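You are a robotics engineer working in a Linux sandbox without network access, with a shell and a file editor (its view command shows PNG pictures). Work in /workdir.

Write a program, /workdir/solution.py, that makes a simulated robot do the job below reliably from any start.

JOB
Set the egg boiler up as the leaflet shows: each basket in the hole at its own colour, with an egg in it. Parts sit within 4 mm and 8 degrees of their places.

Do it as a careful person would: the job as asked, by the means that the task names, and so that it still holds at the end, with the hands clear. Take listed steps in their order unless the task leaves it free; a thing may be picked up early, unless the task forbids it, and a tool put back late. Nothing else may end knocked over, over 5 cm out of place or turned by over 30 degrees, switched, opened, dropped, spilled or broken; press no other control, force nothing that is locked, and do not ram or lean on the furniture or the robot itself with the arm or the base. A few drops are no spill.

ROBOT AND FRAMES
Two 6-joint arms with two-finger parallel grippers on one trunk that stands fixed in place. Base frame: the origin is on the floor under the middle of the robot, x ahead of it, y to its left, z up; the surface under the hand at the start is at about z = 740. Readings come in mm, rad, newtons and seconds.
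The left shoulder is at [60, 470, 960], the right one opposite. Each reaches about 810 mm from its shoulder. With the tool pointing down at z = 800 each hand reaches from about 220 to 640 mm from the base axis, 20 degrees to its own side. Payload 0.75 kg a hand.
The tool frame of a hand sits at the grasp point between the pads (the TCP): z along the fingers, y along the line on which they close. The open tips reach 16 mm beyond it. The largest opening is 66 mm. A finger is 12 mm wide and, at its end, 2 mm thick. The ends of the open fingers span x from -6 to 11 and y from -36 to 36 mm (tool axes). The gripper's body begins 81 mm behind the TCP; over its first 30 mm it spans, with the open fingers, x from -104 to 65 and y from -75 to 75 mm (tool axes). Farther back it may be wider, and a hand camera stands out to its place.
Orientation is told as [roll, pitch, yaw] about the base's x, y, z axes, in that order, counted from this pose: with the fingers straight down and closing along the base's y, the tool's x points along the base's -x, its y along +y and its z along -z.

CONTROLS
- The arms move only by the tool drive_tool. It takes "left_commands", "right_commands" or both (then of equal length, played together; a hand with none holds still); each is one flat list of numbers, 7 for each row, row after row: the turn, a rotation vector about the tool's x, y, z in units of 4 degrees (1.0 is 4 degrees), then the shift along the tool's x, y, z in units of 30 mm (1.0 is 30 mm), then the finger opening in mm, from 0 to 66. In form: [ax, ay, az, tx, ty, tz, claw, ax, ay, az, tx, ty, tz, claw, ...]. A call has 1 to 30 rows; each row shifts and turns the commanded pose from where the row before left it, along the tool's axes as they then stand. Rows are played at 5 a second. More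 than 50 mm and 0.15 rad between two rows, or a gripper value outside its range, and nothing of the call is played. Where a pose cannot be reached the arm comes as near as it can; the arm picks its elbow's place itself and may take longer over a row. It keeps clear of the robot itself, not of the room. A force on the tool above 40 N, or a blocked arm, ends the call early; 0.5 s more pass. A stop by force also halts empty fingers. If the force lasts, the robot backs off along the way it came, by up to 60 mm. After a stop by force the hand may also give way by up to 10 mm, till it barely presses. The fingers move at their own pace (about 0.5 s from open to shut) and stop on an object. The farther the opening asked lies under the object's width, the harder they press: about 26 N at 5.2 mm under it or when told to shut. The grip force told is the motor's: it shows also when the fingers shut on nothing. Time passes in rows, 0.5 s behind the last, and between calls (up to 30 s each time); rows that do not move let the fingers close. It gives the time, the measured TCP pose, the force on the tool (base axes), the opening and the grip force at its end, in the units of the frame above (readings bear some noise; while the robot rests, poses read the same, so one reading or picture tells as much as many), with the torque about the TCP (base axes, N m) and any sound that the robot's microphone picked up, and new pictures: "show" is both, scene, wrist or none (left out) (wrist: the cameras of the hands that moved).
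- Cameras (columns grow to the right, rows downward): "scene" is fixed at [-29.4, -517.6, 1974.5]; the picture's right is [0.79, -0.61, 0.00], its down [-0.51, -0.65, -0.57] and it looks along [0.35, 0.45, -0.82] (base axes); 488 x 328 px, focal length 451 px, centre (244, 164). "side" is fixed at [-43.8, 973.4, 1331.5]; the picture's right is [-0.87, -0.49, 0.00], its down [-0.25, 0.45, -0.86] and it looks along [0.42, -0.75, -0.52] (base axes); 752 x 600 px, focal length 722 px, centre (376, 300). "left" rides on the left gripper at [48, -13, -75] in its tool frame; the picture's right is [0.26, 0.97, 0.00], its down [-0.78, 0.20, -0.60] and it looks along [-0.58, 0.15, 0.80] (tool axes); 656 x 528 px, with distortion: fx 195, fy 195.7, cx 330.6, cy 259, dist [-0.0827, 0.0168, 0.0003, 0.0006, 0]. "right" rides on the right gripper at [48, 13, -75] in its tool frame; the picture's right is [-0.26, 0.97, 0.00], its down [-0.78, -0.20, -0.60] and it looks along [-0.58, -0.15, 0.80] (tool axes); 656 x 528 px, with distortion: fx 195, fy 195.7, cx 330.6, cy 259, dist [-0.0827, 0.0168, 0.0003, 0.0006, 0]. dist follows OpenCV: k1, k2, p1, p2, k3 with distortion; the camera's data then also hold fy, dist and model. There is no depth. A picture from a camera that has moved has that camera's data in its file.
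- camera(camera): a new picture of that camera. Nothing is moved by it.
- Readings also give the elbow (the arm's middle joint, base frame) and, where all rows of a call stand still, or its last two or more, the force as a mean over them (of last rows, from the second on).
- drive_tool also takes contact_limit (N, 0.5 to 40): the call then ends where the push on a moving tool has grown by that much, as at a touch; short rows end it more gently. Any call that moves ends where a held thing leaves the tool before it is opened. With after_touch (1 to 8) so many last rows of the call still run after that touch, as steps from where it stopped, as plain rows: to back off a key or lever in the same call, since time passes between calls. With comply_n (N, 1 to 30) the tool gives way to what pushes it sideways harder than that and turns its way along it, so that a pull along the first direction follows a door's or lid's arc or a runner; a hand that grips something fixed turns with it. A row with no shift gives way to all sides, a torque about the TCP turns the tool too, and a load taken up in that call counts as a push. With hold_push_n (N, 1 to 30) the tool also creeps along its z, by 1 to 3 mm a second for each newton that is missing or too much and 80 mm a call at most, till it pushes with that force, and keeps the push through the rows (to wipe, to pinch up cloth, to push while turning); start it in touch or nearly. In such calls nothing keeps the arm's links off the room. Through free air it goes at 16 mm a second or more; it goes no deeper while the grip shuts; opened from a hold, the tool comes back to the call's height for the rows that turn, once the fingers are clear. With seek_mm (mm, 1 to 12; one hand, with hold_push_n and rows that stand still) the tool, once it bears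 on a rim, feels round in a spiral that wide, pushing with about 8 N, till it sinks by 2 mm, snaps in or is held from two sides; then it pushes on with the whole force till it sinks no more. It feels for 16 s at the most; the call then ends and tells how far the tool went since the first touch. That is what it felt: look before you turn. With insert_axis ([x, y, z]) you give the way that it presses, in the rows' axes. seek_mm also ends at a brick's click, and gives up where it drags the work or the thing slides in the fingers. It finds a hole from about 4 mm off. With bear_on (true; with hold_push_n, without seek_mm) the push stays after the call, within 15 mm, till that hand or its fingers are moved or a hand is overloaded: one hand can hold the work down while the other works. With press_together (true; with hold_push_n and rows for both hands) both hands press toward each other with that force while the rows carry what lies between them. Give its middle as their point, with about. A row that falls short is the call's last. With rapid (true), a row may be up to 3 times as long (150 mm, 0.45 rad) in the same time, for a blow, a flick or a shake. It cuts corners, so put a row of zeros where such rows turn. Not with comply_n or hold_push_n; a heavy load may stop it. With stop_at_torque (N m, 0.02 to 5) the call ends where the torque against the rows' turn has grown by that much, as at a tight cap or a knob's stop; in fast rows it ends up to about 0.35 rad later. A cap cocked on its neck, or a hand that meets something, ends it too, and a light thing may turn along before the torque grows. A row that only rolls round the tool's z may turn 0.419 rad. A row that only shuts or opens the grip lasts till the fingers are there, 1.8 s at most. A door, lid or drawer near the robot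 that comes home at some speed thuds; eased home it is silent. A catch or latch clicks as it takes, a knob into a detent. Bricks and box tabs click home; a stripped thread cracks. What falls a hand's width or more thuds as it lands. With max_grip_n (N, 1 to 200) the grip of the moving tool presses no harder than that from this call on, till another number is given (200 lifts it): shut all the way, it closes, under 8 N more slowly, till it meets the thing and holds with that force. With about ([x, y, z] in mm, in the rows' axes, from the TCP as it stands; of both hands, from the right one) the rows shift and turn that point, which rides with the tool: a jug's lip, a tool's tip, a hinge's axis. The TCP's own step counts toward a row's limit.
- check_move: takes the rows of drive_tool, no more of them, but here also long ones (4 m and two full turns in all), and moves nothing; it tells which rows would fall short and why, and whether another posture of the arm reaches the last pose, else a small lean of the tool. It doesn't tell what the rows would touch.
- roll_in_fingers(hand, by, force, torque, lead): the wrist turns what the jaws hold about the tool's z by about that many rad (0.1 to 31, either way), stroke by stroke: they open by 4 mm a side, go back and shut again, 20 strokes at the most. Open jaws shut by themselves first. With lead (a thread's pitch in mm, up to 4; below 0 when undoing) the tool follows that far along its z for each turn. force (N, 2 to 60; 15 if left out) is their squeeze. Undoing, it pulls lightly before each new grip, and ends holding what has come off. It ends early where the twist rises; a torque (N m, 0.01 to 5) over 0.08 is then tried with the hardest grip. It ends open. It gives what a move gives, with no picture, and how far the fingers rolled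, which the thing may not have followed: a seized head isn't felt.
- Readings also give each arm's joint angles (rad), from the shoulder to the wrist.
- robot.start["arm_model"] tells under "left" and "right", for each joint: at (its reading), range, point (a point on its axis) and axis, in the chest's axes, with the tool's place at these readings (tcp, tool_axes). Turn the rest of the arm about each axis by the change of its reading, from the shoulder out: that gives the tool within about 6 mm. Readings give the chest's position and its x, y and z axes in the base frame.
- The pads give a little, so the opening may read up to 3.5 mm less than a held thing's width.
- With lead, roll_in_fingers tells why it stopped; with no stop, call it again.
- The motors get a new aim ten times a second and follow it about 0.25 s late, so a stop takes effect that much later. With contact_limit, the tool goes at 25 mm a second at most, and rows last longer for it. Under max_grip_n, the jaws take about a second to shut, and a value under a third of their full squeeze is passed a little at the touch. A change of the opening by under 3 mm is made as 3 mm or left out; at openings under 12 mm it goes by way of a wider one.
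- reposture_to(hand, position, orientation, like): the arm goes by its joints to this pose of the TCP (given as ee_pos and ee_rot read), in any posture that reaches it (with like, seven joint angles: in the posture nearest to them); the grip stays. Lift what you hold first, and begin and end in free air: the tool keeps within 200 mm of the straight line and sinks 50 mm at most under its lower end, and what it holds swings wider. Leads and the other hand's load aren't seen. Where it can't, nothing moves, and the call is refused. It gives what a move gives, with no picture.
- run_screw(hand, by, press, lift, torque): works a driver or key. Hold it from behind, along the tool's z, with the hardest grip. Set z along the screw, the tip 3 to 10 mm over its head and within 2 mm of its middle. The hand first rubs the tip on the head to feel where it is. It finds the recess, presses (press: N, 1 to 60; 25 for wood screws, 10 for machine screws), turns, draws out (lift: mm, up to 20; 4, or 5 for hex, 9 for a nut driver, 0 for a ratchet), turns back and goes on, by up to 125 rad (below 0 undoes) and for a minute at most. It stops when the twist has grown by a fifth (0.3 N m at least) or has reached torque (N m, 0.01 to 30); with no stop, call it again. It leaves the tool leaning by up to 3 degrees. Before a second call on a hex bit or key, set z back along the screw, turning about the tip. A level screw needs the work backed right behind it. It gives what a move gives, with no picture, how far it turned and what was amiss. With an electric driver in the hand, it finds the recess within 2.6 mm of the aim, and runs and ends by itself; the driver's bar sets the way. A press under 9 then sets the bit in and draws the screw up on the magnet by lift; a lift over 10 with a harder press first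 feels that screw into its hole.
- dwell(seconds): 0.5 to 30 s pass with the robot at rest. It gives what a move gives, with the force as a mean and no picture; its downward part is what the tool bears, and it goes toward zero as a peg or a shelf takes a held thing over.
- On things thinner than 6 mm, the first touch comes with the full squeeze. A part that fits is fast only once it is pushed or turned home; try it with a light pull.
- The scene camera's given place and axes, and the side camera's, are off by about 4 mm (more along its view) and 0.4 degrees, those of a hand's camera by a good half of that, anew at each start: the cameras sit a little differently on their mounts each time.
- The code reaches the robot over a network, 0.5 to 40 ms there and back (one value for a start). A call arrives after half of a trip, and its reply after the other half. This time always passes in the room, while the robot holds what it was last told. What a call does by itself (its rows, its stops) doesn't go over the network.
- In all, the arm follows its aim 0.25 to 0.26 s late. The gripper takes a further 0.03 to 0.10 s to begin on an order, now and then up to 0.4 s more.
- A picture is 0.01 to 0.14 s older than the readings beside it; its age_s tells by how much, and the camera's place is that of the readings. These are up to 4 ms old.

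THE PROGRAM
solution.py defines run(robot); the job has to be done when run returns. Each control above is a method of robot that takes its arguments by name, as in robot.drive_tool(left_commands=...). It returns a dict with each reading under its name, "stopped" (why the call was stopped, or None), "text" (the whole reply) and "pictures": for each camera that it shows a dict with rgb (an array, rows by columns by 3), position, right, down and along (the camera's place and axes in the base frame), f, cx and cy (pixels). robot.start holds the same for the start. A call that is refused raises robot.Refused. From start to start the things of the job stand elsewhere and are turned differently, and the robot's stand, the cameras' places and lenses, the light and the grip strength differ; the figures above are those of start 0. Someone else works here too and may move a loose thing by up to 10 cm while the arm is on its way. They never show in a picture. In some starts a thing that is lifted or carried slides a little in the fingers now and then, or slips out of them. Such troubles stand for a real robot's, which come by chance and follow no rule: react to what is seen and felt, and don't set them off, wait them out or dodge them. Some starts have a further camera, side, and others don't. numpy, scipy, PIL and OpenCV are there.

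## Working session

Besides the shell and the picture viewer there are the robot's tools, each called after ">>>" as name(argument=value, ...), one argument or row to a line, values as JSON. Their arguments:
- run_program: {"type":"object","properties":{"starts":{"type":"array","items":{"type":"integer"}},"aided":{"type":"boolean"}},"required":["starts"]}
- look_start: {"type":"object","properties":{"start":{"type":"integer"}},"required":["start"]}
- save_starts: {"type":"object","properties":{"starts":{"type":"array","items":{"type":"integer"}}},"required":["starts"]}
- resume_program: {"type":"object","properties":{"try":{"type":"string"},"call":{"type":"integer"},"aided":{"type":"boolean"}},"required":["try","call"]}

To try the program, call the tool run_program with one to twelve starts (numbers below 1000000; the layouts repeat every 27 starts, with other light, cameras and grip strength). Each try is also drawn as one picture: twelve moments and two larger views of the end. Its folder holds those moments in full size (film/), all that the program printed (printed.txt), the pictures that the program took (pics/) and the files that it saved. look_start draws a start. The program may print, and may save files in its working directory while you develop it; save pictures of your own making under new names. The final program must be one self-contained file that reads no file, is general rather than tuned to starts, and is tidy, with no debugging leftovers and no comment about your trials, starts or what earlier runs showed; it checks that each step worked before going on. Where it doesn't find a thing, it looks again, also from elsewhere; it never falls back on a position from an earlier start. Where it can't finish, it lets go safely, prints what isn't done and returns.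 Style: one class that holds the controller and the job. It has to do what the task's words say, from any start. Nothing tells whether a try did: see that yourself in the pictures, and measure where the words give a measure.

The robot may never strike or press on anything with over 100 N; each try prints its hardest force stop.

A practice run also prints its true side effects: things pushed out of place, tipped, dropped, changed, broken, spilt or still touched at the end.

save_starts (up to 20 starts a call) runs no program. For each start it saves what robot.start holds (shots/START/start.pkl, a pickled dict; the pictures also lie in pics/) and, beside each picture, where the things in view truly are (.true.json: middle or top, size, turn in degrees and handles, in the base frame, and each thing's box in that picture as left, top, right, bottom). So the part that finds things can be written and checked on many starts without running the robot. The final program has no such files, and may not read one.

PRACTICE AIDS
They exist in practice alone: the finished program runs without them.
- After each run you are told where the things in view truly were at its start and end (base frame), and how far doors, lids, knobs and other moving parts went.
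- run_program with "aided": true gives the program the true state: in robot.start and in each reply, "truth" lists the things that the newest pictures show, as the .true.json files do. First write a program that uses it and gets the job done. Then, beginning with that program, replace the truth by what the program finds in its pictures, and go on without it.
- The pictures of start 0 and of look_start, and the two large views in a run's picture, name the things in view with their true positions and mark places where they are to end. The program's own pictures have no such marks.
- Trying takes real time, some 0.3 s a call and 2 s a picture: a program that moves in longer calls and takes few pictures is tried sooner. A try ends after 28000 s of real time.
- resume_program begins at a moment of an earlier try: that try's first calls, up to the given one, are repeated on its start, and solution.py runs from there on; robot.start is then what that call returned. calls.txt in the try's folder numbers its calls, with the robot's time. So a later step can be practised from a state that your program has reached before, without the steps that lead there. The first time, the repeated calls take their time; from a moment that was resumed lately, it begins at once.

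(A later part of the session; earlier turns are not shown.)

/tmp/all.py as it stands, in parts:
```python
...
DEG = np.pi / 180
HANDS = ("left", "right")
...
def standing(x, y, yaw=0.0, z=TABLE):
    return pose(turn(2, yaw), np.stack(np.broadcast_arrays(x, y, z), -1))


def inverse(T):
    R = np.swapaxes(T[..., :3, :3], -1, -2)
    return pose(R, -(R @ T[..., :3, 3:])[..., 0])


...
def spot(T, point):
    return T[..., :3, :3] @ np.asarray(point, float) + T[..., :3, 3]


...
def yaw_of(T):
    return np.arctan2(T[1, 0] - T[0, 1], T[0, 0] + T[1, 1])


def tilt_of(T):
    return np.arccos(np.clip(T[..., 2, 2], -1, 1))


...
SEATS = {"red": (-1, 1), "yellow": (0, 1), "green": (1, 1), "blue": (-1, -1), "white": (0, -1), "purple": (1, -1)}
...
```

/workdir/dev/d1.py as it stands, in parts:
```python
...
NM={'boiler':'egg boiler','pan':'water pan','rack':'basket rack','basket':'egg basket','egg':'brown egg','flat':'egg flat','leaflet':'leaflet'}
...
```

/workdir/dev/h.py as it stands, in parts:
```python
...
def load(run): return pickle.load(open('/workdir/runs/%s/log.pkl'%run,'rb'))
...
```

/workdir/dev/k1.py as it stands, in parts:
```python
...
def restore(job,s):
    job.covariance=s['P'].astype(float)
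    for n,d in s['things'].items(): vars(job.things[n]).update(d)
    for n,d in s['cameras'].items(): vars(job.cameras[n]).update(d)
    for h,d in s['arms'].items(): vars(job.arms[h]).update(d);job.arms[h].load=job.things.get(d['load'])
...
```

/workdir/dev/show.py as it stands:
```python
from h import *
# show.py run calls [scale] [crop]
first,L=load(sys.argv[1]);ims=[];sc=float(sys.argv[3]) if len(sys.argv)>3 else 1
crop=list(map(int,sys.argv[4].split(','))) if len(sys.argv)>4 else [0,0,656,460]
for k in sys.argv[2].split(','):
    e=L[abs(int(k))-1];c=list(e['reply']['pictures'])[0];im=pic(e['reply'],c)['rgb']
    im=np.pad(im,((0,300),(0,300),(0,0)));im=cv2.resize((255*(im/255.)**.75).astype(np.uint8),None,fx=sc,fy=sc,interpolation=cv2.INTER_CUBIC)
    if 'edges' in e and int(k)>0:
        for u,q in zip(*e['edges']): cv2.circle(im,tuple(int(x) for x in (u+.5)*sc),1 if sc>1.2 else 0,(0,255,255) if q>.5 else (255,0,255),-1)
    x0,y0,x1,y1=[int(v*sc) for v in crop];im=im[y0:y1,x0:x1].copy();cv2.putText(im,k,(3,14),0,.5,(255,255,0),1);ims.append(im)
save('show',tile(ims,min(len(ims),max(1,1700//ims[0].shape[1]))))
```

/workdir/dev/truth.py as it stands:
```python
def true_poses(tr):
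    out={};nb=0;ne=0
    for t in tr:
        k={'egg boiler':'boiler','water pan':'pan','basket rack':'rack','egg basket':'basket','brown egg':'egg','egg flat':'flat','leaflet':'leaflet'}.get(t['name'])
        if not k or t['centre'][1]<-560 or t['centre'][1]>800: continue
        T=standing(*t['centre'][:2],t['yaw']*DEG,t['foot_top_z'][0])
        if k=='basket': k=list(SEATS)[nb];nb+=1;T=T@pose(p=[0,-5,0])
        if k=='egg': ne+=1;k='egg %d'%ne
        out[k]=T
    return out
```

```bash
cd /workdir
for s in 30 21 14; do echo == $s; grep -v -E "\] (guess|hop|look|in hand|width|place|SOUND)" runs/009_start$s/notes.txt | awk -F'[][ ]' '$2>19' | cut -c1-150 | head -62; done
```

```text
== 30
[30 91] bottom 0.33 0.38 [-0.6 -0.1 -4.2] [-1.5, 0.7, 1.1]
[50 114] bottom -1.45 -0.67 [-1.9 -2.3 -2.2] [0.6, 0.2, 1.8]
[57 120] released pan [532.8 234.7 760. ] 2.90
[57 120] route rack pan left 0.32 12 [321.8   1.7  31.5]
[59 124] refit pan 0.54 0.64 [ 3.5 -3.2 -3.9  0.8  0.8  1.6]
[61 126] poor boiler 28.61 0.23
[66 132] bottom -0.15 -0.36 [1.4 0.8 0.4] [0.5, -0.5, 2.2]
[81 150] refit red 0.49 0.57 [-1.   0.4  0.   0.1 -0.  -0.2]
[88 157] bottom 1.49 11.23 [-2.3 -0.9 -9. ] [-0.1, 1.8, 17.2]
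[95 163] released rack [533.1 234.  763.6] 0.21
[104 175] found boiler [533.3 234.9 739.8] -99.70 0.17 811.28 0.75
[104 175] route red rack left 0.43 12 [309.3   0.9 180. ]
[114 195] bottom -0.06 -0.22 [-0.5 -0.4 -0.7] [-0.8, 0.9, 1.6]
[134 219] bottom -1.98 0.18 [-0.5 -1.9 -3.9] [1.8, -0.7, 6.5]
[141 227] released red [577.6 291.5 757.3] 0.93
[141 227] route red rack left 0.75 12 [6.5 0.8 3. ]
[150 235] bottom 0.34 -1.34 [ 0.5 -2.   1.3] [2.3, -0.8, 1.7]
[168 253] bottom -1.93 0.01 [ 0.5  0.6 -2.4] [-3.0, 0.5, 7.5]
[175 260] released red [578.6 290.2 760.3] 0.43
[175 260] route yellow rack left 3.39 12 [415.8   0.4   2.7]
[184 273] bottom 0.14 -0.78 [-0.9  0.8 -1.2] [1.2, -1.8, 0.8]
[205 297] refit red 0.42 0.74 [-2.2  0.4 -0.   0.  -0.1 -0.3]
[205 297] bottom -2.74 -0.29 [ 0.4 -0.9 -1.7] [-1.6, 1.5, 1.8]
[212 304] released yellow [567.6 226.8 760.4] 1.90
[212 304] route green rack left 0.91 12 [235.3   1.2 114.2]
[221 316] bottom -0.58 -0.70 [ 0.7 -0.2  0. ] [0.2, -1.2, 1.8]
[223 317] refit pan 0.39 0.63 [-3.6  3.8 -0.1  0.1 -0.1 -0.4]
[239 336] bottom -4.25 -1.38 [ 1.5  2.4 -1.9] [7.0, -2.6, 6.4]
[246 343] released green [556.  166.5 758.7] 2.25
[246 343] route green rack left 1.13 22 [6.2 2.6 4.1]
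[257 355] bottom -2.08 -1.27 [-1.4 -1.3 -2.5] [1.5, -0.9, 1.8]
[278 376] bottom 1.26 8.79 [-4.  -0.3 -9. ] [7.4, -2.5, 10.3]
[285 382] released green [554.9 166.6 762.9] 0.50
[285 382] route blue rack right 3.15 12 [557.3   0.3 120.9]
[295 400] bottom -0.23 0.17 [-0.6  0.8 -0.3] [1.5, -0.3, 1.7]
[304 412] refit rack 0.27 0.68 [-0.7  0.  -0.7 -1.8 -6.1  1.6]
[315 422] bottom -0.08 8.66 [-1.  -3.8 -7.7] [0.3, 1.1, 6.5]
[322 428] released blue [309.2  51.4 739.3] 1.20
[322 428] route red rack left 0.38 12 [7.8 4.4 4.8]
[325 437] refit rack 0.33 0.56 [-0.5  1.3 -3.3  0.3  3.3  0.4]
[325 437] refit red 0.35 0.63 [ 2.3 -1.  -0.   0.2  0.8 -7.6]
[325 437] poor yellow 57.21 0.24
[325 437] poor white 9.64 0.19
[327 442] SETBACK the place has changed
[336 454] found yellow [563.4 231.2 763.4] -104.44 1.63 158.48 0.81
[336 454] route red rack left 0.55 12 [5.  2.1 9.6]
[338 464] refit yellow 0.54 0.70 [ -3.9  -2.2 -15.5   2.3   1.3   5. ]
[338 464] poor white 11.56 0.29
[340 467] poor yellow 40.20 0.42
[346 473] poor yellow 34.82 0.38
[346 473] bottom -2.45 -2.64 [-1.4 -0.7 -2.2] [-2.2, 0.8, 0.3]
[348 475] poor yellow 34.81 0.39
[357 485] refit yellow 0.50 0.59 [ -1.4   5.8   0.    0.1   0.4 -11.8]
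[357 485] released red [575.2 295.5 758.8] 0.60
[357 485] route red rack left 0.63 12 [6.3 0.5 1.2]
[361 489] refit yellow 0.49 0.61 [ 1.5 -2.2 -0.   0.4  0.3  5. ]
[368 495] bottom -2.74 -2.32 [-1.7  0.  -2.8] [-2.8, 1.2, 0.4]
[377 504] refit white 0.51 0.62 [ 0.1  0.1  0.1 -0.   0.2 -1.5]
[387 514] refit yellow 0.51 0.70 [ 1.2 -0.1  2.1  0.5 -0.5  8.6]
[387 514] bottom -1.08 0.64 [-0.6 -0.8 -1. ] [-2.8, 0.8, 2.8]
[394 520] released red [576.9 292.9 763.4] 0.57
[394 520] route yellow rack left 0.86 12 [6.6 0.5 0.1]
== 21
[24 87] poor pan 99.02 0.04
[24 87] SETBACK the place has changed
[37 104] found pan [529.6 411.4 740.2] 120.35 0.32 653.26 0.77
[37 104] route pan boiler left 0.56 3 [350.2   0.4  33.3]
[46 127] bottom -0.27 -1.53 [-0.7  0.9 -2. ] [0.4, -0.3, 2.5]
[66 148] bottom 0.59 9.37 [-2.7  1.2 -5.3] [1.4, -0.6, 10.1]
[73 154] released pan [477.7  64.3 758.5] 2.50
[73 154] route rack pan left 0.44 12 [360.2   1.8   0.3]
[82 167] bottom 0.19 -0.93 [ 0.2 -1.2  0.9] [0.4, -0.3, 0.8]
[102 191] bottom 0.39 7.35 [-4.7  0.2 -3.8] [9.1, -7.7, 9.8]
[109 197] released rack [476.7  66.5 764.1] 0.21
[109 197] route red rack left 0.49 12 [271.7   0.2  97.3]
[112 206] refit egg 3 0.43 0.70 [ 1.4 -6.5  0.1  0.   0.  -0.6]
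[120 214] refit egg 2 0.52 0.76 [ 0.7 -3.9  0.   0.   0.  -1.6]
[120 214] bottom 0.23 0.47 [-0.9 -0.5 -1.5] [0.2, -1.2, 1.7]
[127 221] refit egg 2 0.52 0.83 [-1.2  3.5  0.   0.  -0.  -0. ]
[142 242] bottom 0.27 7.38 [-4.8 -0.7 -9.3] [-1.3, 0.4, 8.5]
[149 249] released red [513.3 128.  759.3] 0.17
[149 249] route yellow rack right 3.89 12 [353.5   0.6  30.1]
[152 259] refit egg 3 0.32 0.83 [-1.2  5.   0.2 -0.   0.1  0.6]
[159 266] bottom -1.53 -1.94 [ 0.   1.  -0.8] [0.4, 0.4, 1.6]
[168 279] refit pan 0.30 0.59 [ 2.8 -0.1 -0.   0.   0.2  0.4]
[176 287] bottom -1.69 0.51 [ 0.5  0.8 -0.5] [0.3, 1.0, 1.5]
[183 293] released yellow [300.9 -18.7 738. ] 1.66
[183 293] route yellow rack left 1.18 22 [228.3   0.3 131.6]
[193 311] bottom -0.68 -0.25 [ 0.5  0.6 -0.9] [-2.2, 3.8, 1.0]
[217 338] bottom 0.31 7.15 [ 0.9  3.1 -6.3] [-1.7, -0.2, 7.9]
[224 344] released yellow [513.5  62.5 763.8] 0.81
[224 344] route green rack left 1.99 22 [261.5   0.5 174.3]
[233 357] bottom 0.37 -0.04 [-1.3 -1.5 -0.5] [0.9, -0.8, 1.2]
[255 384] refit green 0.49 0.67 [ 0.2  0.8  3.4  6.9 -0.6  4.5]
[255 384] SETBACK the place has changed
[259 390] route green rack right 2.00 12 [824.1 139.4  16.6]
[271 408] bottom 0.32 8.84 [-1.6 -0.7 -7.8] [-3.6, 4.8, 12.2]
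[273 409] refit egg 1 0.49 0.67 [  4.6 -15.1  -2.8  -2.    4.3   2.2]
[278 414] released green [301.1 -16.6 739.8] 2.10
[278 414] route green rack right 1.72 12 [211.3   0.4 126.7]
[288 431] bottom 0.05 -0.09 [-0.5  1.7 -2.4] [1.0, -0.1, 1.8]
[312 458] poor white 19.90 0.42
[312 458] bottom -0.82 8.62 [ 0.  -3.1 -5.8] [8.0, 4.9, 8.0]
[319 465] released green [510.4  -0.4 762.6] 1.29
[319 465] route blue rack right 1.80 12 [518.5   0.6   8.7]
[328 476] refit egg 3 0.52 0.77 [ 3.2  5.8  0.1 -0.   0.   0.1]
[328 476] bottom 0.34 -0.07 [2.  0.2 0.1] [0.1, -0.1, 1.3]
[349 501] bottom -0.40 8.73 [ 0.  -2.3 -9.1] [0.7, 2.5, 7.6]
[356 507] released blue [450.4 131.9 762.4] 0.69
[356 507] route white rack left 0.33 12 [158.3   1.  166.8]
[366 524] bottom -1.04 -0.92 [-1.4 -0.4 -0.6] [0.7, -0.6, 2.2]
[388 550] bottom 1.97 11.23 [-2.4  1.4 -7.6] [-4.2, 2.7, 14.1]
[395 557] released white [446.   66.6 764.3] 1.02
[395 557] route purple rack right 0.44 12 [190.5   0.4 144.7]
[398 566] refit rack 0.54 0.70 [ 0.1 -0.5 -0.5 -0.4  0.8  0.7]
[398 566] refit egg 1 0.23 0.68 [-3.6 10.3  0.   0.  -0.   0.7]
[400 568] refit pan 0.50 0.59 [-1.  -0.1 -0.  -0.   0.  -0.3]
[406 574] bottom -0.79 -0.49 [ 0.5  0.6 -1.5] [1.3, -0.4, 2.1]
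[424 596] bottom -3.32 -0.51 [-1.   1.5 -3.5] [0.5, -1.8, 2.7]
[431 603] released purple [440.6   2.8 760.3] 1.27
[431 603] route red rack left 0.63 12 [3.8 0.7 2.1]
[442 620] bottom -2.40 -2.53 [-1.4  1.4 -2.5] [2.0, -1.7, 2.2]
[453 630] released red [516.1 127.8 760.3] 0.44
[460 650] found egg 2 [ 455.4 -128.8  742.7] -6.06 0.05 105.35 0.84
[460 650] inspect egg 2 [(2, 57), (1, 59), (83, 39), (177, 38), (177, 36), (177, 37), (85, 39), (1, 60)]
== 14
[30 94] bottom -0.14 0.09 [-0.  -0.5 -1.4] [-0.2, 0.2, 1.7]
[53 118] bottom -1.65 8.60 [-3.6  1.1 -7.4] [-2.8, 1.9, 22.6]
[60 124] released pan [485.6 305.8 759.7] 0.55
[60 124] route rack pan left 0.31 12 [303.9   0.5  12.6]
[69 137] bottom 0.02 -1.51 [0.9 0.6 1.5] [0.9, 1.0, 2.6]
[92 162] bottom 0.52 8.39 [-2.8  0.6 -7.4] [-2.6, 1.2, 15.4]
[99 168] released rack [486.8 306.7 765.1] 0.13
[99 168] route red rack left 0.30 12 [320.7   0.4  52.6]
[108 179] bottom 0.22 -0.17 [0.3 0.2 0.2] [0.9, -1.1, 2.1]
[119 192] refit red 0.68 0.81 [-1.5  3.   6.  -1.3 -0.9 -3.1]
[127 200] bottom -1.62 0.54 [-0.4  0.4 -0.9] [-0.7, -0.2, 2.7]
[134 206] released red [521.8 369.3 760.2] 0.72
[134 206] route red rack left 0.32 12 [4.4 0.8 8.7]
[143 215] bottom -1.63 -0.44 [-0.1  1.  -1.7] [1.3, -0.2, 3.1]
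[154 226] released red [521.5 369.7 763.6] 0.66
[154 226] route yellow rack left 0.38 12 [378.9   0.8  31.1]
[164 239] bottom -2.00 -1.87 [-1.5  0.4 -4. ] [-0.1, 1.7, 1.8]
[189 266] bottom -0.99 7.43 [-5.2 -0.  -8. ] [-0.5, -0.4, 9.5]
[196 273] released yellow [520.8 306.1 762.2] 1.58
[196 273] route green rack left 0.33 12 [262.7   0.7  25.8]
[198 279] refit white 0.44 0.60 [ 0.3 -2.8  0.  -0.   0.   0.4]
[205 285] refit pan 0.36 0.66 [-3.1  0.  -0.   0.  -0.  -0.3]
[205 285] refit rack 0.52 0.63 [ 2.8 -2.1 -0.1 -0.8 -7.5  2.6]
[205 285] refit yellow 0.47 0.68 [-6.9  0.5 -0.1 -0.   0.  -1.3]
[205 285] bottom 0.20 -1.17 [-1.  -0.2  1.2] [0.8, -0.3, 2.5]
[207 287] refit rack 0.47 0.61 [-0.4  0.4 -0.7  0.9  3.3  0.6]
[212 292] refit rack 0.50 0.62 [-2.2 -0.1  2.2 -0.2  5.7  0.2]
[226 308] bottom -3.03 0.41 [-0.7 -1.  -1.8] [-1.8, 1.2, 2.4]
[233 314] released green [521.1 242.2 762.9] 0.96
[233 314] route blue rack left 1.02 12 [531.1   0.3  22.7]
[243 328] refit egg 4 0.53 0.63 [ 9.4  2.   0.2  0.   0.  -2.1]
[243 328] bottom -1.41 -1.55 [-0.1  0.4 -4.3] [-0.5, 0.7, 1.5]
[262 351] bottom -1.41 0.62 [-1.3 -1.3 -0.6] [-1.3, 1.2, 5.4]
[269 358] released blue [452.8 367.5 762. ] 0.37
[269 358] route blue rack left 0.30 12 [1.  1.  6.1]
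[279 369] bottom -0.19 -0.21 [-2.1 -1.  -1.3] [0.8, 0.3, 2.1]
[290 380] released blue [449.2 370.1 763.8] 0.92
[290 380] route yellow rack left 0.31 12 [1.5 0.9 5.9]
[299 392] bottom 0.89 -0.31 [-1.3 -0.5 -2.1] [0.6, -0.3, 2.2]
[310 403] released yellow [517.5 305.8 765.6] 0.34
[310 403] route white rack left 0.31 12 [163.7   1.4  75.8]
[320 414] refit rack 0.47 0.57 [ 0.3  4.  -4.8  3.2 -2.  -3.7]
[320 414] refit red 0.42 0.68 [-1.9  0.7 -0.1 -0.1 -0.  11.2]
[320 414] bottom -0.94 -0.79 [-1.9 -2.1  0.2] [0.3, -0.5, 1.5]
[322 416] refit egg 4 0.24 0.59 [-3.6 -7.2  0.   0.  -0.   0.4]
[329 425] refit rack 0.53 0.67 [-0.9  0.7  2.6 -0.7  5.9 -0.9]
[329 425] refit yellow 0.51 0.80 [-3.9 -2.1 -0.  -0.  -0.   2.1]
[329 425] refit green 0.18 0.77 [ 5.8  1.6 -0.  -0.1  0.1  6.7]
[331 427] refit blue 0.04 0.85 [-9.7 -6.3 -0.   0.  -0.  -0.4]
[341 437] bottom 2.66 9.42 [-2.  -0.9 -3.2] [-2.9, 1.3, 22.5]
[348 443] released white [451.7 306.2 767.2] 0.81
[348 443] route red rack left 0.40 12 [ 5.1  4.6 13.2]
[350 449] refit red 0.53 0.66 [-0.   0.2 -0.1 -0.1 -0.7 -2.3]
[350 449] refit yellow 0.29 0.58 [-4.2 -2.4 -0.  -0.  -0.1 -1.9]
[350 449] refit blue 0.35 0.55 [ 4.9  2.9  0.2  0.  -0.5 -3.6]
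[352 452] refit green 0.24 0.75 [-5.2 -8.8  0.1  0.  -0.1 -2.8]
[357 457] refit blue 0.49 0.82 [-2.  -1.4 -3.4 -2.4 -2.1  8. ]
[357 457] bottom -0.17 -0.24 [-1.5  0.7 -1.8] [1.1, -0.3, 1.5]
[368 468] released red [518.7 369.9 764.7] 0.96
[368 468] route yellow rack left 0.38 12 [6.2 3.3 3. ]
[377 477] refit yellow 0.50 0.72 [-0.2  0.  -0.3 -0.3 -1.1  9.9]
[377 477] bottom -1.28 -2.59 [-0.6  0.2 -2.3] [-3.6, 1.1, 1.4]
```

```bash
cd /workdir/dev && export OMP_NUM_THREADS=1 OPENBLAS_NUM_THREADS=1 && cat > bt.py <<'E'
from h import *
from d1 import NM
# bt.py run lo hi names : belief minus truth
def terr(n,T,tr):
    kind='basket' if n in SEATS else n.split()[0]
    c=spot(T,{'basket':(0,5,51),'egg':(0,0,28),'boiler':(0,0,34),'pan':(0,0,35),'rack':(0,0,46),'flat':(0,0,10)}[kind]);xs=[x for x in tr if x['name']==NM[kind]]
    if not xs: return None
    x=min(xs,key=lambda x:np.linalg.norm(x['centre']-c));per=180 if kind in('pan','rack','flat') else 360
    return np.r_[c-x['centre'],(yaw_of(T)/DEG-x['yaw']+per/2)%per-per/2 if kind!='egg' else 0,tilt_of(T)/DEG,x['tilt']]
if __name__=='__main__':
  f,L=load(sys.argv[1])
  for k in range(int(sys.argv[2]),int(sys.argv[3])+1):
    e=L[k-1]
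    if 'belief' in e: print(k,*['%s %s'%(n,' '.join('%5.1f'%v for v in d)) for n in sys.argv[4].split(',') if n in e['belief'] and (d:=terr(n,e['belief'][n],e['reply']['truth'])) is not None],sep=' | ')
E
python3 bt.py 009_start30 104 246 boiler,rack,red,yellow; python3 show.py 009_start30 114,116,123,134,136,141 3 240,110,420,290
```

```text
104 | rack   1.1   1.4  -0.4   0.7   0.2   0.0 | red   0.7   1.2  -0.4  -1.7   0.6   0.0 | yellow   1.4  -0.1   0.0   0.6   0.3   0.0
106 | boiler   1.2   1.0  -0.3   0.2   0.0   0.0 | rack   1.4   1.5  -0.3   0.6   0.2   0.0 | red   0.9   1.3  -0.5  -1.1   1.0   0.0 | yellow   1.3  -0.3   0.0   0.7   0.4   0.0
108 | boiler   1.2   1.0  -0.3   0.2   0.0   0.0 | rack   1.3   1.5  -0.3   0.6   0.2   0.0 | red   0.8   1.0  -0.6  -1.2   1.1   0.0 | yellow   1.4  -0.3   0.0   0.7   0.4   0.0
114 | boiler   1.2   1.0  -0.3   0.2   0.1   0.0 | rack   1.3   1.5  -0.3   0.6   0.2   0.0 | red   0.8   0.8  -0.8  -1.2   1.0   0.0 | yellow   1.4  -0.3   0.0   0.7   0.5   0.0
116 | boiler   1.2   1.0  -0.3   0.2   0.1   0.0 | rack   1.3   1.5  -0.3   0.6   0.2   0.0 | red   1.0   1.4  -1.5  -1.2   0.9   0.0 | yellow   1.4  -0.3   0.0   0.7   0.5   0.0
121 | boiler   1.2   1.0  -0.3   0.2   0.1   0.0 | rack   1.3   1.6  -0.3   0.6   0.2   0.0 | red   1.5   0.7  -2.0  -0.8   0.5   0.0 | yellow   1.4  -0.3   0.0   0.7   0.5   0.0
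123 | boiler   1.1   1.0  -0.3   0.3   0.1   0.0 | rack   1.2   1.6  -0.2   0.6   0.3   0.0 | red   2.0   2.6  -1.6   0.3   0.5   0.0 | yellow   1.5  -0.3   0.0   0.7   0.5   0.0
125 | boiler   1.1   0.9  -0.3   0.3   0.2   0.0 | rack   1.1   1.6  -0.2   0.6   0.3   0.0 | red   0.8   1.8  -2.3   0.3   0.6   1.0 | yellow   1.5  -0.3   0.0   0.7   0.5   0.0
127 | boiler   0.7   0.8  -0.3   0.4   0.2   0.0 | rack   1.1   1.6  -0.2   0.5   0.4   0.0 | red   0.8   2.1  -2.9   1.0   0.4   1.0 | yellow   1.5  -0.3   0.0   0.7   0.5   0.0
134 | boiler   0.8   1.0  -0.4   0.3   0.2   0.0 | rack   1.3   1.7  -0.2   0.5   0.4   0.0 | red   1.1   1.9  -2.6   0.9   1.1   1.0 | yellow   1.5  -0.3   0.0   0.7   0.5   0.0
136 | boiler   0.8   0.8  -0.4   0.3   0.2   0.0 | rack   1.3   1.4  -0.2   0.5   0.4   0.0 | red   1.3   3.8  -3.9  -0.7   0.5   0.0 | yellow   1.4  -0.7   0.0   0.7   0.5   0.0
141 | boiler   0.8   0.5  -0.4   0.3   0.2   0.0 | rack   1.2   1.2  -0.1   0.5   0.4   0.0 | red   0.9   4.2  -6.7  -2.5   0.9   0.0 | yellow   1.5  -0.6   0.0   0.7   0.5   0.0
143 | boiler   0.8   0.3  -0.4   0.3   0.3   0.0 | rack   1.2   1.1  -0.1   0.4   0.4   0.0 | red   1.1   3.7  -6.3  -2.0   0.7   0.0 | yellow   1.4  -0.6   0.0   0.7   0.5   0.0
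145 | boiler   0.8   0.3  -0.5   0.3   0.3   0.0 | rack   1.3   1.2  -0.1   0.4   0.4   0.0 | red   0.8   3.5  -5.9  -1.2   0.6   0.0 | yellow   1.4  -0.6   0.0   0.7   0.5   0.0
150 | boiler   0.8   0.5  -0.5   0.2   0.3   0.0 | rack   1.3   1.2  -0.1   0.4   0.3   0.0 | red   1.1   4.3  -5.4  -1.3   0.4   0.0 | yellow   1.4  -0.6   0.0   0.7   0.5   0.0
152 | boiler   0.8   0.8  -0.5   0.1   0.3   0.0 | rack   1.3   1.3  -0.1   0.5   0.3   0.0 | red  -0.1   4.0  -5.4  -0.7   0.4   0.0 | yellow   1.4  -0.6   0.0   0.7   0.5   0.0
157 | boiler   0.8   0.5  -0.6   0.3   0.3   0.0 | rack   1.4   1.3  -0.0   0.5   0.3   0.0 | red   0.7   2.4  -2.6   0.2   0.5   1.0 | yellow   1.4  -0.6   0.0   0.7   0.5   0.0
159 | boiler   0.8   0.5  -0.6   0.4   0.3   0.0 | rack   1.4   1.3  -0.0   0.4   0.4   0.0 | red   1.5   1.8  -1.8  -0.1   0.6   0.0 | yellow   1.4  -0.6   0.0   0.7   0.5   0.0
161 | boiler   0.7   0.4  -0.6   0.4   0.3   0.0 | rack   1.5   1.1  -0.0   0.4   0.4   0.0 | red   0.9   1.5  -1.1   0.3   0.5   1.0 | yellow   1.4  -0.6   0.0   0.7   0.5   0.0
163 | boiler   0.8   0.3  -0.6   0.3   0.4   0.0 | rack   1.6   0.9  -0.1   0.2   0.3   0.0 | red   0.7   1.1  -2.8   0.6   0.7   1.0 | yellow   1.4  -0.6   0.0   0.7   0.5   0.0
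168 | boiler   0.7   0.4  -0.6   0.3   0.3   0.0 | rack   1.8   0.9  -0.1   0.4   0.4   0.0 | red   1.0   1.1  -2.3   0.3   0.5   1.0 | yellow   1.4  -0.6   0.0   0.7   0.5   0.0
170 | boiler   0.9   0.8  -0.6   0.3   0.3   0.0 | rack   1.9   1.3  -0.1   0.4   0.3   0.0 | red   0.7   0.9  -1.3   0.0   0.5   0.0 | yellow   1.4  -0.6   0.0   0.7   0.5   0.0
175 | boiler   0.8   0.6  -0.7   0.3   0.4   0.0 | rack   1.7   1.1  -0.1   0.4   0.3   0.0 | red   0.5   2.5  -3.7  -2.2   0.4   0.0 | yellow   1.4  -0.6   0.0   0.7   0.5   0.0
177 | boiler   1.1   0.7  -0.6   0.3   0.3   0.0 | rack   1.9   1.2   0.1   0.4   0.3   0.0 | red   1.1   1.7  -0.3  -2.1   0.3   0.0 | yellow   1.3  -0.3   0.1  -0.2   0.4   0.0
179 | boiler   1.1   0.7  -0.6   0.4   0.3   0.0 | rack   1.9   1.2   0.1   0.4   0.3   0.0 | red   1.2   1.7  -0.3  -2.1   0.3   0.0 | yellow   1.1   0.1   0.1  -0.7   0.4   0.0
184 | boiler   1.1   0.8  -0.6   0.4   0.4   0.0 | rack   2.0   1.2   0.1   0.4   0.3   0.0 | red   1.2   1.8  -0.3  -2.0   0.3   0.0 | yellow   1.1   0.2   0.1  -0.7   0.3   0.0
186 | boiler   1.2   0.8  -0.6   0.4   0.4   0.0 | rack   2.0   1.3   0.1   0.4   0.3   0.0 | red   1.2   1.8  -0.3  -2.0   0.3   0.0 | yellow   1.4   0.6  -0.3  -0.2   0.7   0.0
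191 | boiler   1.2   0.8  -0.6   0.4   0.4   0.0 | rack   2.0   1.3   0.1   0.4   0.3   0.0 | red   1.2   1.8  -0.3  -2.0   0.3   0.0 | yellow   2.8   0.1   0.4   0.5   1.9   0.0
193 | boiler   1.1   0.8  -0.6   0.3   0.4   0.0 | rack   2.0   0.7   0.1   0.3   0.3   0.0 | red   1.5   1.1  -0.4  -1.9   0.4   0.0 | yellow   2.3   0.2  -2.4   1.2   1.3   2.0
195 | boiler   1.1   0.8  -0.6   0.3   0.3   0.0 | rack   2.0   0.6   0.2   0.3   0.3   0.0 | red   1.7   0.9  -0.4  -1.9   0.4   0.0 | yellow   3.4   0.8  -2.3   0.7   0.4   3.0
197 | boiler   1.1   0.8  -0.6   0.3   0.3   0.0 | rack   1.9   0.9   0.2   0.2   0.3   0.0 | red   1.4   0.6  -0.4  -1.6   0.5   0.0 | yellow   2.7   0.9  -3.4   1.1   1.2   3.0
199 | boiler   1.2   0.7  -0.6   0.2   0.2   0.0 | rack   1.9   0.9   0.2   0.2   0.3   0.0 | red   1.3   0.3  -0.4  -1.1   0.5   0.0 | yellow   2.4  -0.6  -3.6   1.4   0.4   3.0
205 | boiler   1.3   0.6  -0.6   0.1   0.1   0.0 | rack   1.8   1.4   0.3  -0.1   0.3   0.0 | red   1.7   0.9  -0.5  -0.8   0.6   0.0 | yellow   1.7   0.7  -3.6   1.7   0.7   2.0
207 | boiler   1.0   0.4  -0.6   0.3   0.1   0.0 | rack   1.6   1.4   0.3  -0.1   0.3   0.0 | red   1.5   0.5  -0.5  -0.1   0.7   0.0 | yellow   1.8   0.8  -2.7   1.4   1.6   0.0
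212 | boiler   0.9   0.3  -0.6   0.4   0.1   0.0 | rack   1.6   1.3   0.4  -0.0   0.3   0.0 | red   1.9   0.5  -0.5  -0.0   0.8   0.0 | yellow   1.9   0.3  -3.5   1.8   1.9   0.0
214 | boiler   1.6   0.4  -0.4   0.3   0.2   0.0 | rack   2.0   1.3   0.5  -0.0   0.4   0.0 | red   2.4   0.5  -0.5  -0.1   0.8   0.0 | yellow   2.3   0.7   0.2   1.6   0.4   0.0
216 | boiler   1.6   0.4  -0.3   0.3   0.2   0.0 | rack   2.0   1.3   0.5  -0.0   0.4   0.0 | red   2.4   0.5  -0.5  -0.0   0.8   0.0 | yellow   2.2   0.7   0.2   1.6   0.4   0.0
221 | boiler   1.6   0.5  -0.3   0.3   0.2   0.0 | rack   2.0   1.3   0.5  -0.0   0.4   0.0 | red   2.4   0.6  -0.5  -0.0   0.8   0.0 | yellow   2.2   0.7   0.2   1.6   0.5   0.0
223 | boiler   1.7   0.5  -0.3   0.3   0.2   0.0 | rack  -1.6   5.1   0.4  -0.4   0.2   0.0 | red  -0.9   4.0  -0.4  -0.4   0.8   0.0 | yellow  -1.4   4.2   0.2   1.3   0.5   0.0
228 | boiler   1.5   0.6  -0.3   0.3   0.2   0.0 | rack  -1.3   3.8   0.5  -0.4   0.3   0.0 | red  -0.9   4.0  -0.4  -0.4   0.8   0.0 | yellow  -1.4   4.2   0.2   1.3   0.5   0.0
230 | boiler   0.7   1.2  -0.3   0.4   0.3   0.0 | rack   1.3   2.4   0.3  -0.2   0.5   0.0 | red  -0.9   4.0  -0.4  -0.4   0.8   0.0 | yellow   1.7   1.8   0.2   1.9   0.5   0.0
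232 | boiler   0.6   1.4  -0.4   0.3   0.3   0.0 | rack   1.3   2.2   0.2  -0.0   0.5   0.0 | red  -0.9   4.0  -0.4  -0.4   0.8   0.0 | yellow   1.6   1.9   0.2   1.2   0.5   0.0
239 | boiler   0.5   1.2  -0.4   0.3   0.3   0.0 | rack   2.1   2.0   0.2   0.2   0.5   0.0 | red  -0.9   2.0  -0.4   1.6   0.8   0.0 | yellow   1.6   1.7  -0.1   0.4   0.3   0.0
241 | boiler   0.6   1.4  -0.3   0.3   0.3   0.0 | rack   2.3   2.4   0.3   0.2   0.5   0.0 | red  -0.9   2.0  -0.4   1.6   0.8   0.0 | yellow   1.7   2.0  -0.2   0.4   0.3   0.0
246 | boiler   0.7   1.5  -0.4   0.3   0.2   0.0 | rack   2.0   2.3   0.3   0.3   0.5   0.0 | red  -0.9   2.0  -0.4   1.6   0.8   0.0 | yellow   1.7   2.1  -0.1   0.3   0.3   0.0
```

View /workdir/v/show.png

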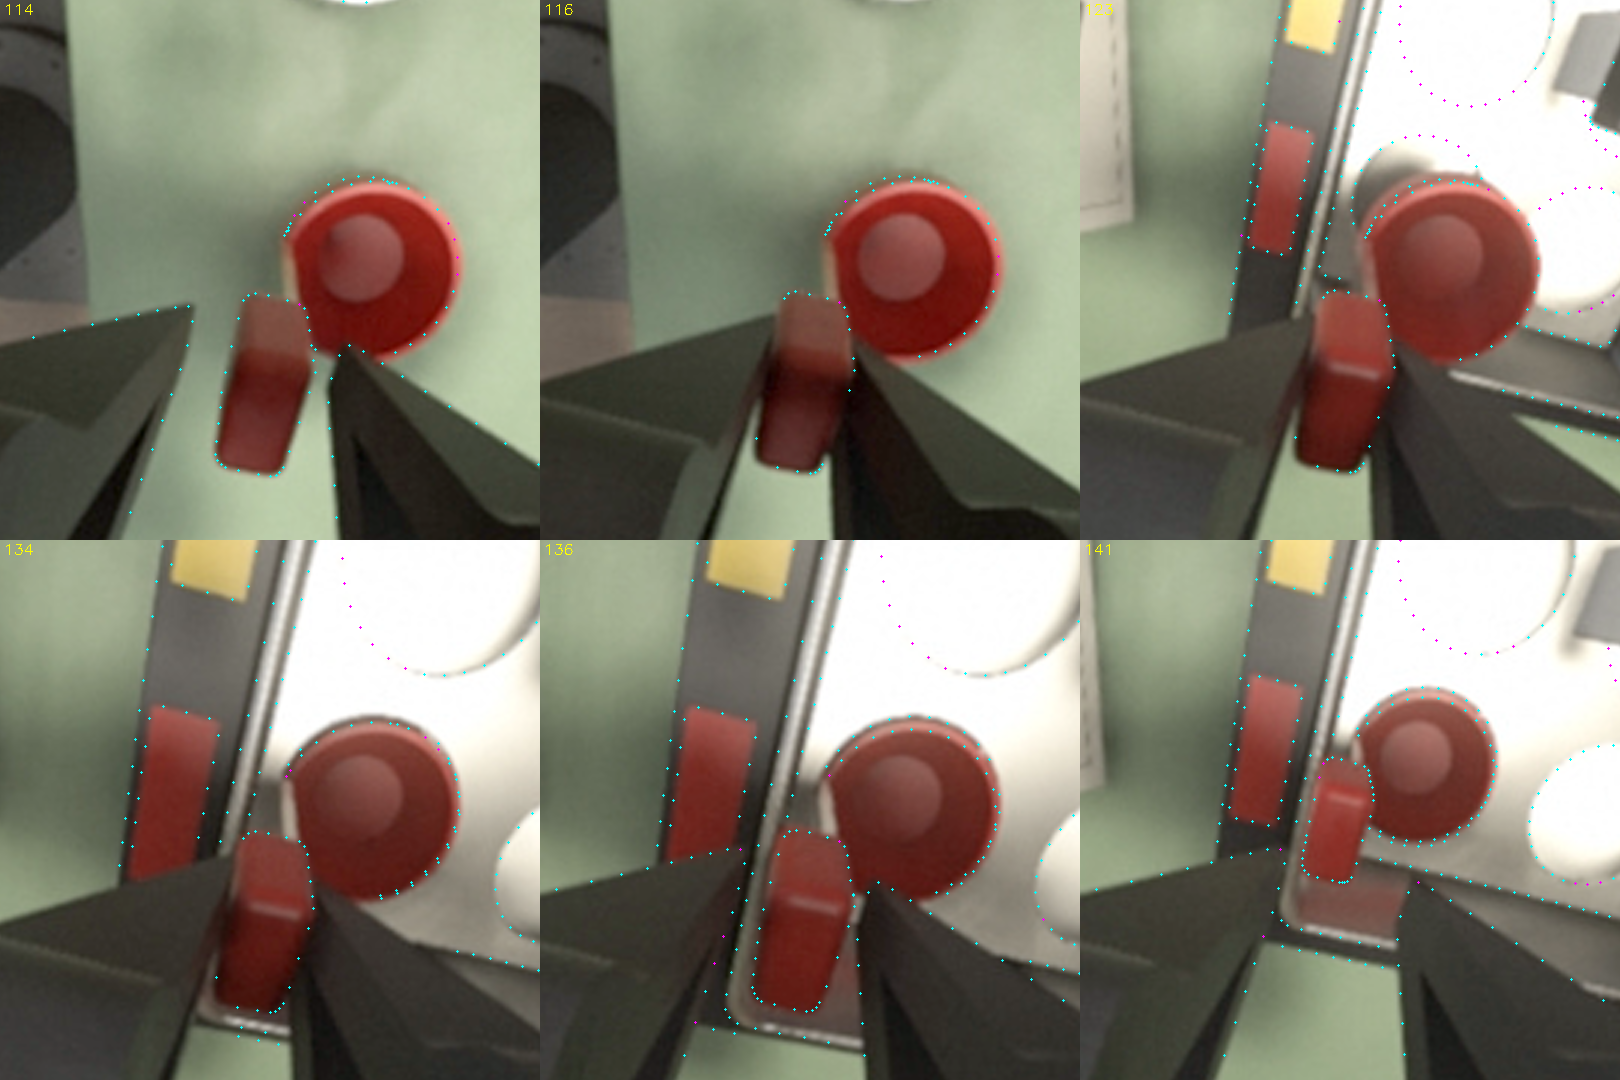

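```bash
cd /workdir/dev && export OMP_NUM_THREADS=1 OPENBLAS_NUM_THREADS=1 && cat > ev.py <<'E'
from h import *
from d1 import NM
import re
# true story of the things inside the boiler, in the boiler's frame
def story(run,hi=9999):
    f,L=load(run);B=None;last={};out=[]
    for k,e in enumerate(L[:hi]):
        tr=e.get('reply',{}).get('truth',[])
        if e['call']!='camera' or not tr: continue
        held=[a['load'] for a in e['before']['arms'].values() if a['load']]
        b=[t for t in tr if t['name']=='egg boiler']
        if not b: continue
        b=b[0];B=standing(*b['centre'][:2],b['yaw']*DEG,0);ch=[]
        for t in tr:
            kind={v:n for n,v in NM.items()}.get(t['name'])
            p=spot(inverse(B),t['centre'])
            if not kind or abs(p[0])>110 or abs(p[1])>80: continue
            if held and (held[0].split()[0]==kind or kind=='basket' and held[0] in SEATS) and np.linalg.norm(e['belief'][held[0]][:2,3]-t['centre'][:2])<30: continue
            yaw=(t['yaw']-b['yaw']+90)%180-90;key=kind
            if kind=='boiler': v=np.r_[t['centre'],t['yaw'],t['tilt']]
            elif kind in('pan','rack'): v=np.r_[p[:2],p[2]-(795 if kind=='pan' else 810),yaw,t['tilt']]
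            else:
                n=min(SEATS,key=lambda n:np.linalg.norm(p[:2]-np.multiply(SEATS[n],(63,34))));key=n if kind=='basket' else 'e'+n
                v=np.r_[p[:2]-np.multiply(SEATS[n],(63,39 if kind=='basket' else 34)),p[2]-(815 if kind=='basket' else 796),yaw*(kind=='basket'),t['tilt']]
            if key not in last or np.abs(v-last[key]).max()>2.6: ch.append('%s(%s)'%(key,','.join('%d'%round(x) for x in v)));last[key]=v
        if ch: out.append('%d: %s'%(k+1,' '.join(ch)))
    return out
if __name__=='__main__':
    for r in sys.argv[1].split(','): print(r,' | '.join(story(r,*map(int,sys.argv[2:]))))
E
python3 ev.py 009_start30,009_start14,009_start21 640
```

```text
009_start30 5: boiler(531,234,774,-100,0) | 52: pan(2,-2,0,0,0) | 90: rack(2,1,0,0,0) | 136: red(2,1,0,0,0) | 207: yellow(1,-1,0,-1,0) | 239: red(1,-1,0,-3,0) | 241: green(-1,0,0,-2,0) | 280: green(1,0,0,3,0) | 352: red(-1,-2,0,4,0) | 389: red(-1,0,0,1,0) | 411: rack(0,-2,0,0,0) | 453: green(2,0,0,-1,0) | 486: blue(1,0,0,1,0) | 507: red(2,-1,0,1,0) | 565: rack(3,1,0,0,0)
009_start14 5: boiler(478,307,774,-90,0) | 55: pan(0,0,0,-1,0) | 94: rack(-2,1,0,0,0) | 129: red(-1,2,0,-6,0) | 149: red(-3,1,0,0,0) | 191: yellow(-1,0,0,-5,0) | 228: green(-1,1,0,-4,0) | 264: blue(-1,2,0,3,0) | 285: blue(-3,0,0,-2,0) | 305: yellow(-3,-2,0,0,0) | 343: white(-3,0,0,0,2) | 379: green(-1,-2,0,-6,0) | 384: rack(-3,-2,0,0,0) | 401: yellow(-1,-3,0,-3,0) | 418: red(0,-1,0,2,0) | 441: yellow(-2,-4,0,7,0) | 462: yellow(0,-3,0,-2,0) | 482: rack(1,-1,0,0,0) green(1,-1,0,-1,0) blue(0,-2,0,-5,0) white(0,-2,0,-4,0) | 508: purple(1,-7,6,0,21) | 528: red(1,-1,0,-1,0) | 582: green(1,-1,0,4,0) | 619: blue(0,-2,0,-2,0) | 623: yellow(0,-1,0,5,0)
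009_start21 5: boiler(475,67,774,-93,0) | 68: pan(0,1,0,0,0) | 104: rack(-1,1,0,1,0) | 144: red(2,1,0,2,0) | 217: rack(2,3,0,0,0) | 219: yellow(3,3,0,-1,0) | 314: green(1,3,0,2,0) | 351: blue(0,4,0,-3,0) | 390: white(2,4,0,1,0) | 426: purple(-1,2,0,2,0) | 532: red(1,4,0,1,0) | 534: red(0,1,0,0,1) ered(0,2,0,0,4) | 539: yellow(0,2,0,-2,0) ered(-1,0,0,0,0) | 555: blue(0,2,0,1,0) | 583: green(-2,4,0,13,0) | 604: green(0,3,0,-1,0)
```

```bash
cd /workdir/dev && export OMP_NUM_THREADS=1 OPENBLAS_NUM_THREADS=1 && cat > slip.py <<'E'
from h import *
from d1 import NM
from bt import terr
# true centre of the load in the tool frame: changes while held; and belief error
for run in sys.argv[1].split(','):
    f,L=load(run);prev=None;out=[]
    for k,e in enumerate(L[:int(sys.argv[2])]):
        if e['call']!='camera' or 'belief' not in e: continue
        h=e['args']['camera'];n=h in HANDS and e['before']['arms'][h]['load']
        if not n: prev=None;continue
        kind='basket' if n in SEATS else n.split()[0];xs=[x for x in e['reply']['truth'] if x['name']==NM[kind]]
        if not xs: continue
        c=spot(e['belief'][n],(0,0,40));x=min(xs,key=lambda x:np.linalg.norm(x['centre']-c));p=spot(inverse(e['tools'][h]),x['centre'])
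        if prev is not None and np.abs(p-prev).max()>2.2: out.append('%d %s %s t%d err %s'%(k+1,n,np.round(p-prev),x['tilt'],np.round(terr(n,e['belief'][n],xs)[:4])))
        prev=p
    print(run,*out,sep='\n  ')
E
python3 slip.py 009_start30,009_start14,009_start21,009_start45 900
```

```text
009_start30
  37 pan [-1. -1.  5.] t4 err [-1.  5. -3. -1.]
  39 pan [-4.  3.  2.] t5 err [ 4.  5. -3. -0.]
  50 pan [-0.  1. -3.] t2 err [ 4.  4. -4.  0.]
  75 rack [6. 3. 1.] t1 err [1. 3. 2. 0.]
  123 red [ 4.  3. -1.] t0 err [ 2.  3. -2.  0.]
  230 green [-4.  0.  1.] t2 err [ 1. -2. -2.  1.]
  278 green [ 2. -1. -2.] t3 err [ 1.  2.  0. -2.]
  304 blue [ 0. -3.  1.] t1 err [0. 1. 0. 1.]
  647 white [2. 1. 0.] t2 err [ 1.  0.  3. -1.]
  686 purple [-0.  3. -0.] t1 err [2. 2. 1. 1.]
009_start14
  37 pan [ 1. -2.  4.] t4 err [ 7. -1.  1.  2.]
  117 red [-6. -1. 14.] t1 err [10. -4.  6.  2.]
  173 yellow [-6. -3.  1.] t2 err [ 9. -2.  0.  4.]
  214 green [-2.  0.  0.] t2 err [ 7. -3. -1.  4.]
  252 blue [-4.  0.  2.] t2 err [ 6. -4.  0. -1.]
  329 white [-9.  1. -0.] t6 err [ 7. -5.  6.  0.]
  506 purple [-14.   3.   2.] t11 err [ 9. -7.  3. -3.]
  508 purple [  2.  57. 120.] t0 err [ 67.  -6. 126. 178.]
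  510 purple [  1.   1. -29.] t0 err [ 66.  -2.  98. 180.]
  512 purple [ -2.  -0. -20.] t0 err [ 65.  -4.  79. 179.]
  514 purple [ -0.  -7. -24.] t0 err [ 59.  -3.  55. 179.]
  516 purple [  1.  -2. -23.] t0 err [ 57.  -2.  32. 179.]
  522 purple [ -1.  -2. -25.] t0 err [ 55.  -3.   6. 179.]
009_start21
  53 pan [-1.  1.  3.] t3 err [ 2. -2. -0. -0.]
  91 rack [-0.  3.  6.] t2 err [ 1. -1.  1.  0.]
  130 red [-1.  2.  5.] t1 err [ 2.  0.  1. -1.]
  168 yellow [ 5. -0.  1.] t1 err [ 2. -2. -2.  1.]
  202 yellow [ 3.  1. -0.] t3 err [ 1. -0.  1.  1.]
  243 green [ 3.  0. -2.] t1 err [ 1. -1.  1.  1.]
  297 green [-2.  3.  2.] t2 err [ 2. -2.  0. -3.]
  299 green [ 1. -1. -3.] t2 err [ 1.  1. -2. -2.]
  375 white [ 0.  2. -1.] t2 err [ 2. -2.  2. -1.]
  416 purple [ 3. -2. -0.] t0 err [ 2. -3. -4. -2.]
  518 egg 2 [-1. -4.  1.] t1 err [ 2. -2.  1.  0.]
  628 egg 5 [-0.  0.  3.] t1 err [ 2. -1.  1.  0.]
  888 egg 3 [3. 2. 0.] t5 err [ 1. -1. -1.  0.]
009_start45
  37 pan [ 1. -2.  4.] t3 err [0. 3. 1. 1.]
  74 rack [0. 3. 1.] t1 err [ 2. -1.  0.  0.]
  112 red [-7. -3.  0.] t1 err [ -2. -10.   0.  -0.]
  114 red [4. 2. 0.] t1 err [ 1. -7.  0.  0.]
  116 red [5. 3. 0.] t1 err [ 4. -2.  0.  1.]
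  150 yellow [-16.   1.   4.] t5 err [ -3. -14.   2.  -1.]
  152 yellow [2. 2. 0.] t4 err [ -1. -12.   2.  -1.]
  156 yellow [-2. -3.  1.] t1 err [ -3. -13.   2.  -1.]
  164 yellow [ 4.  5. -1.] t1 err [ 2. -8.  2.  0.]
```

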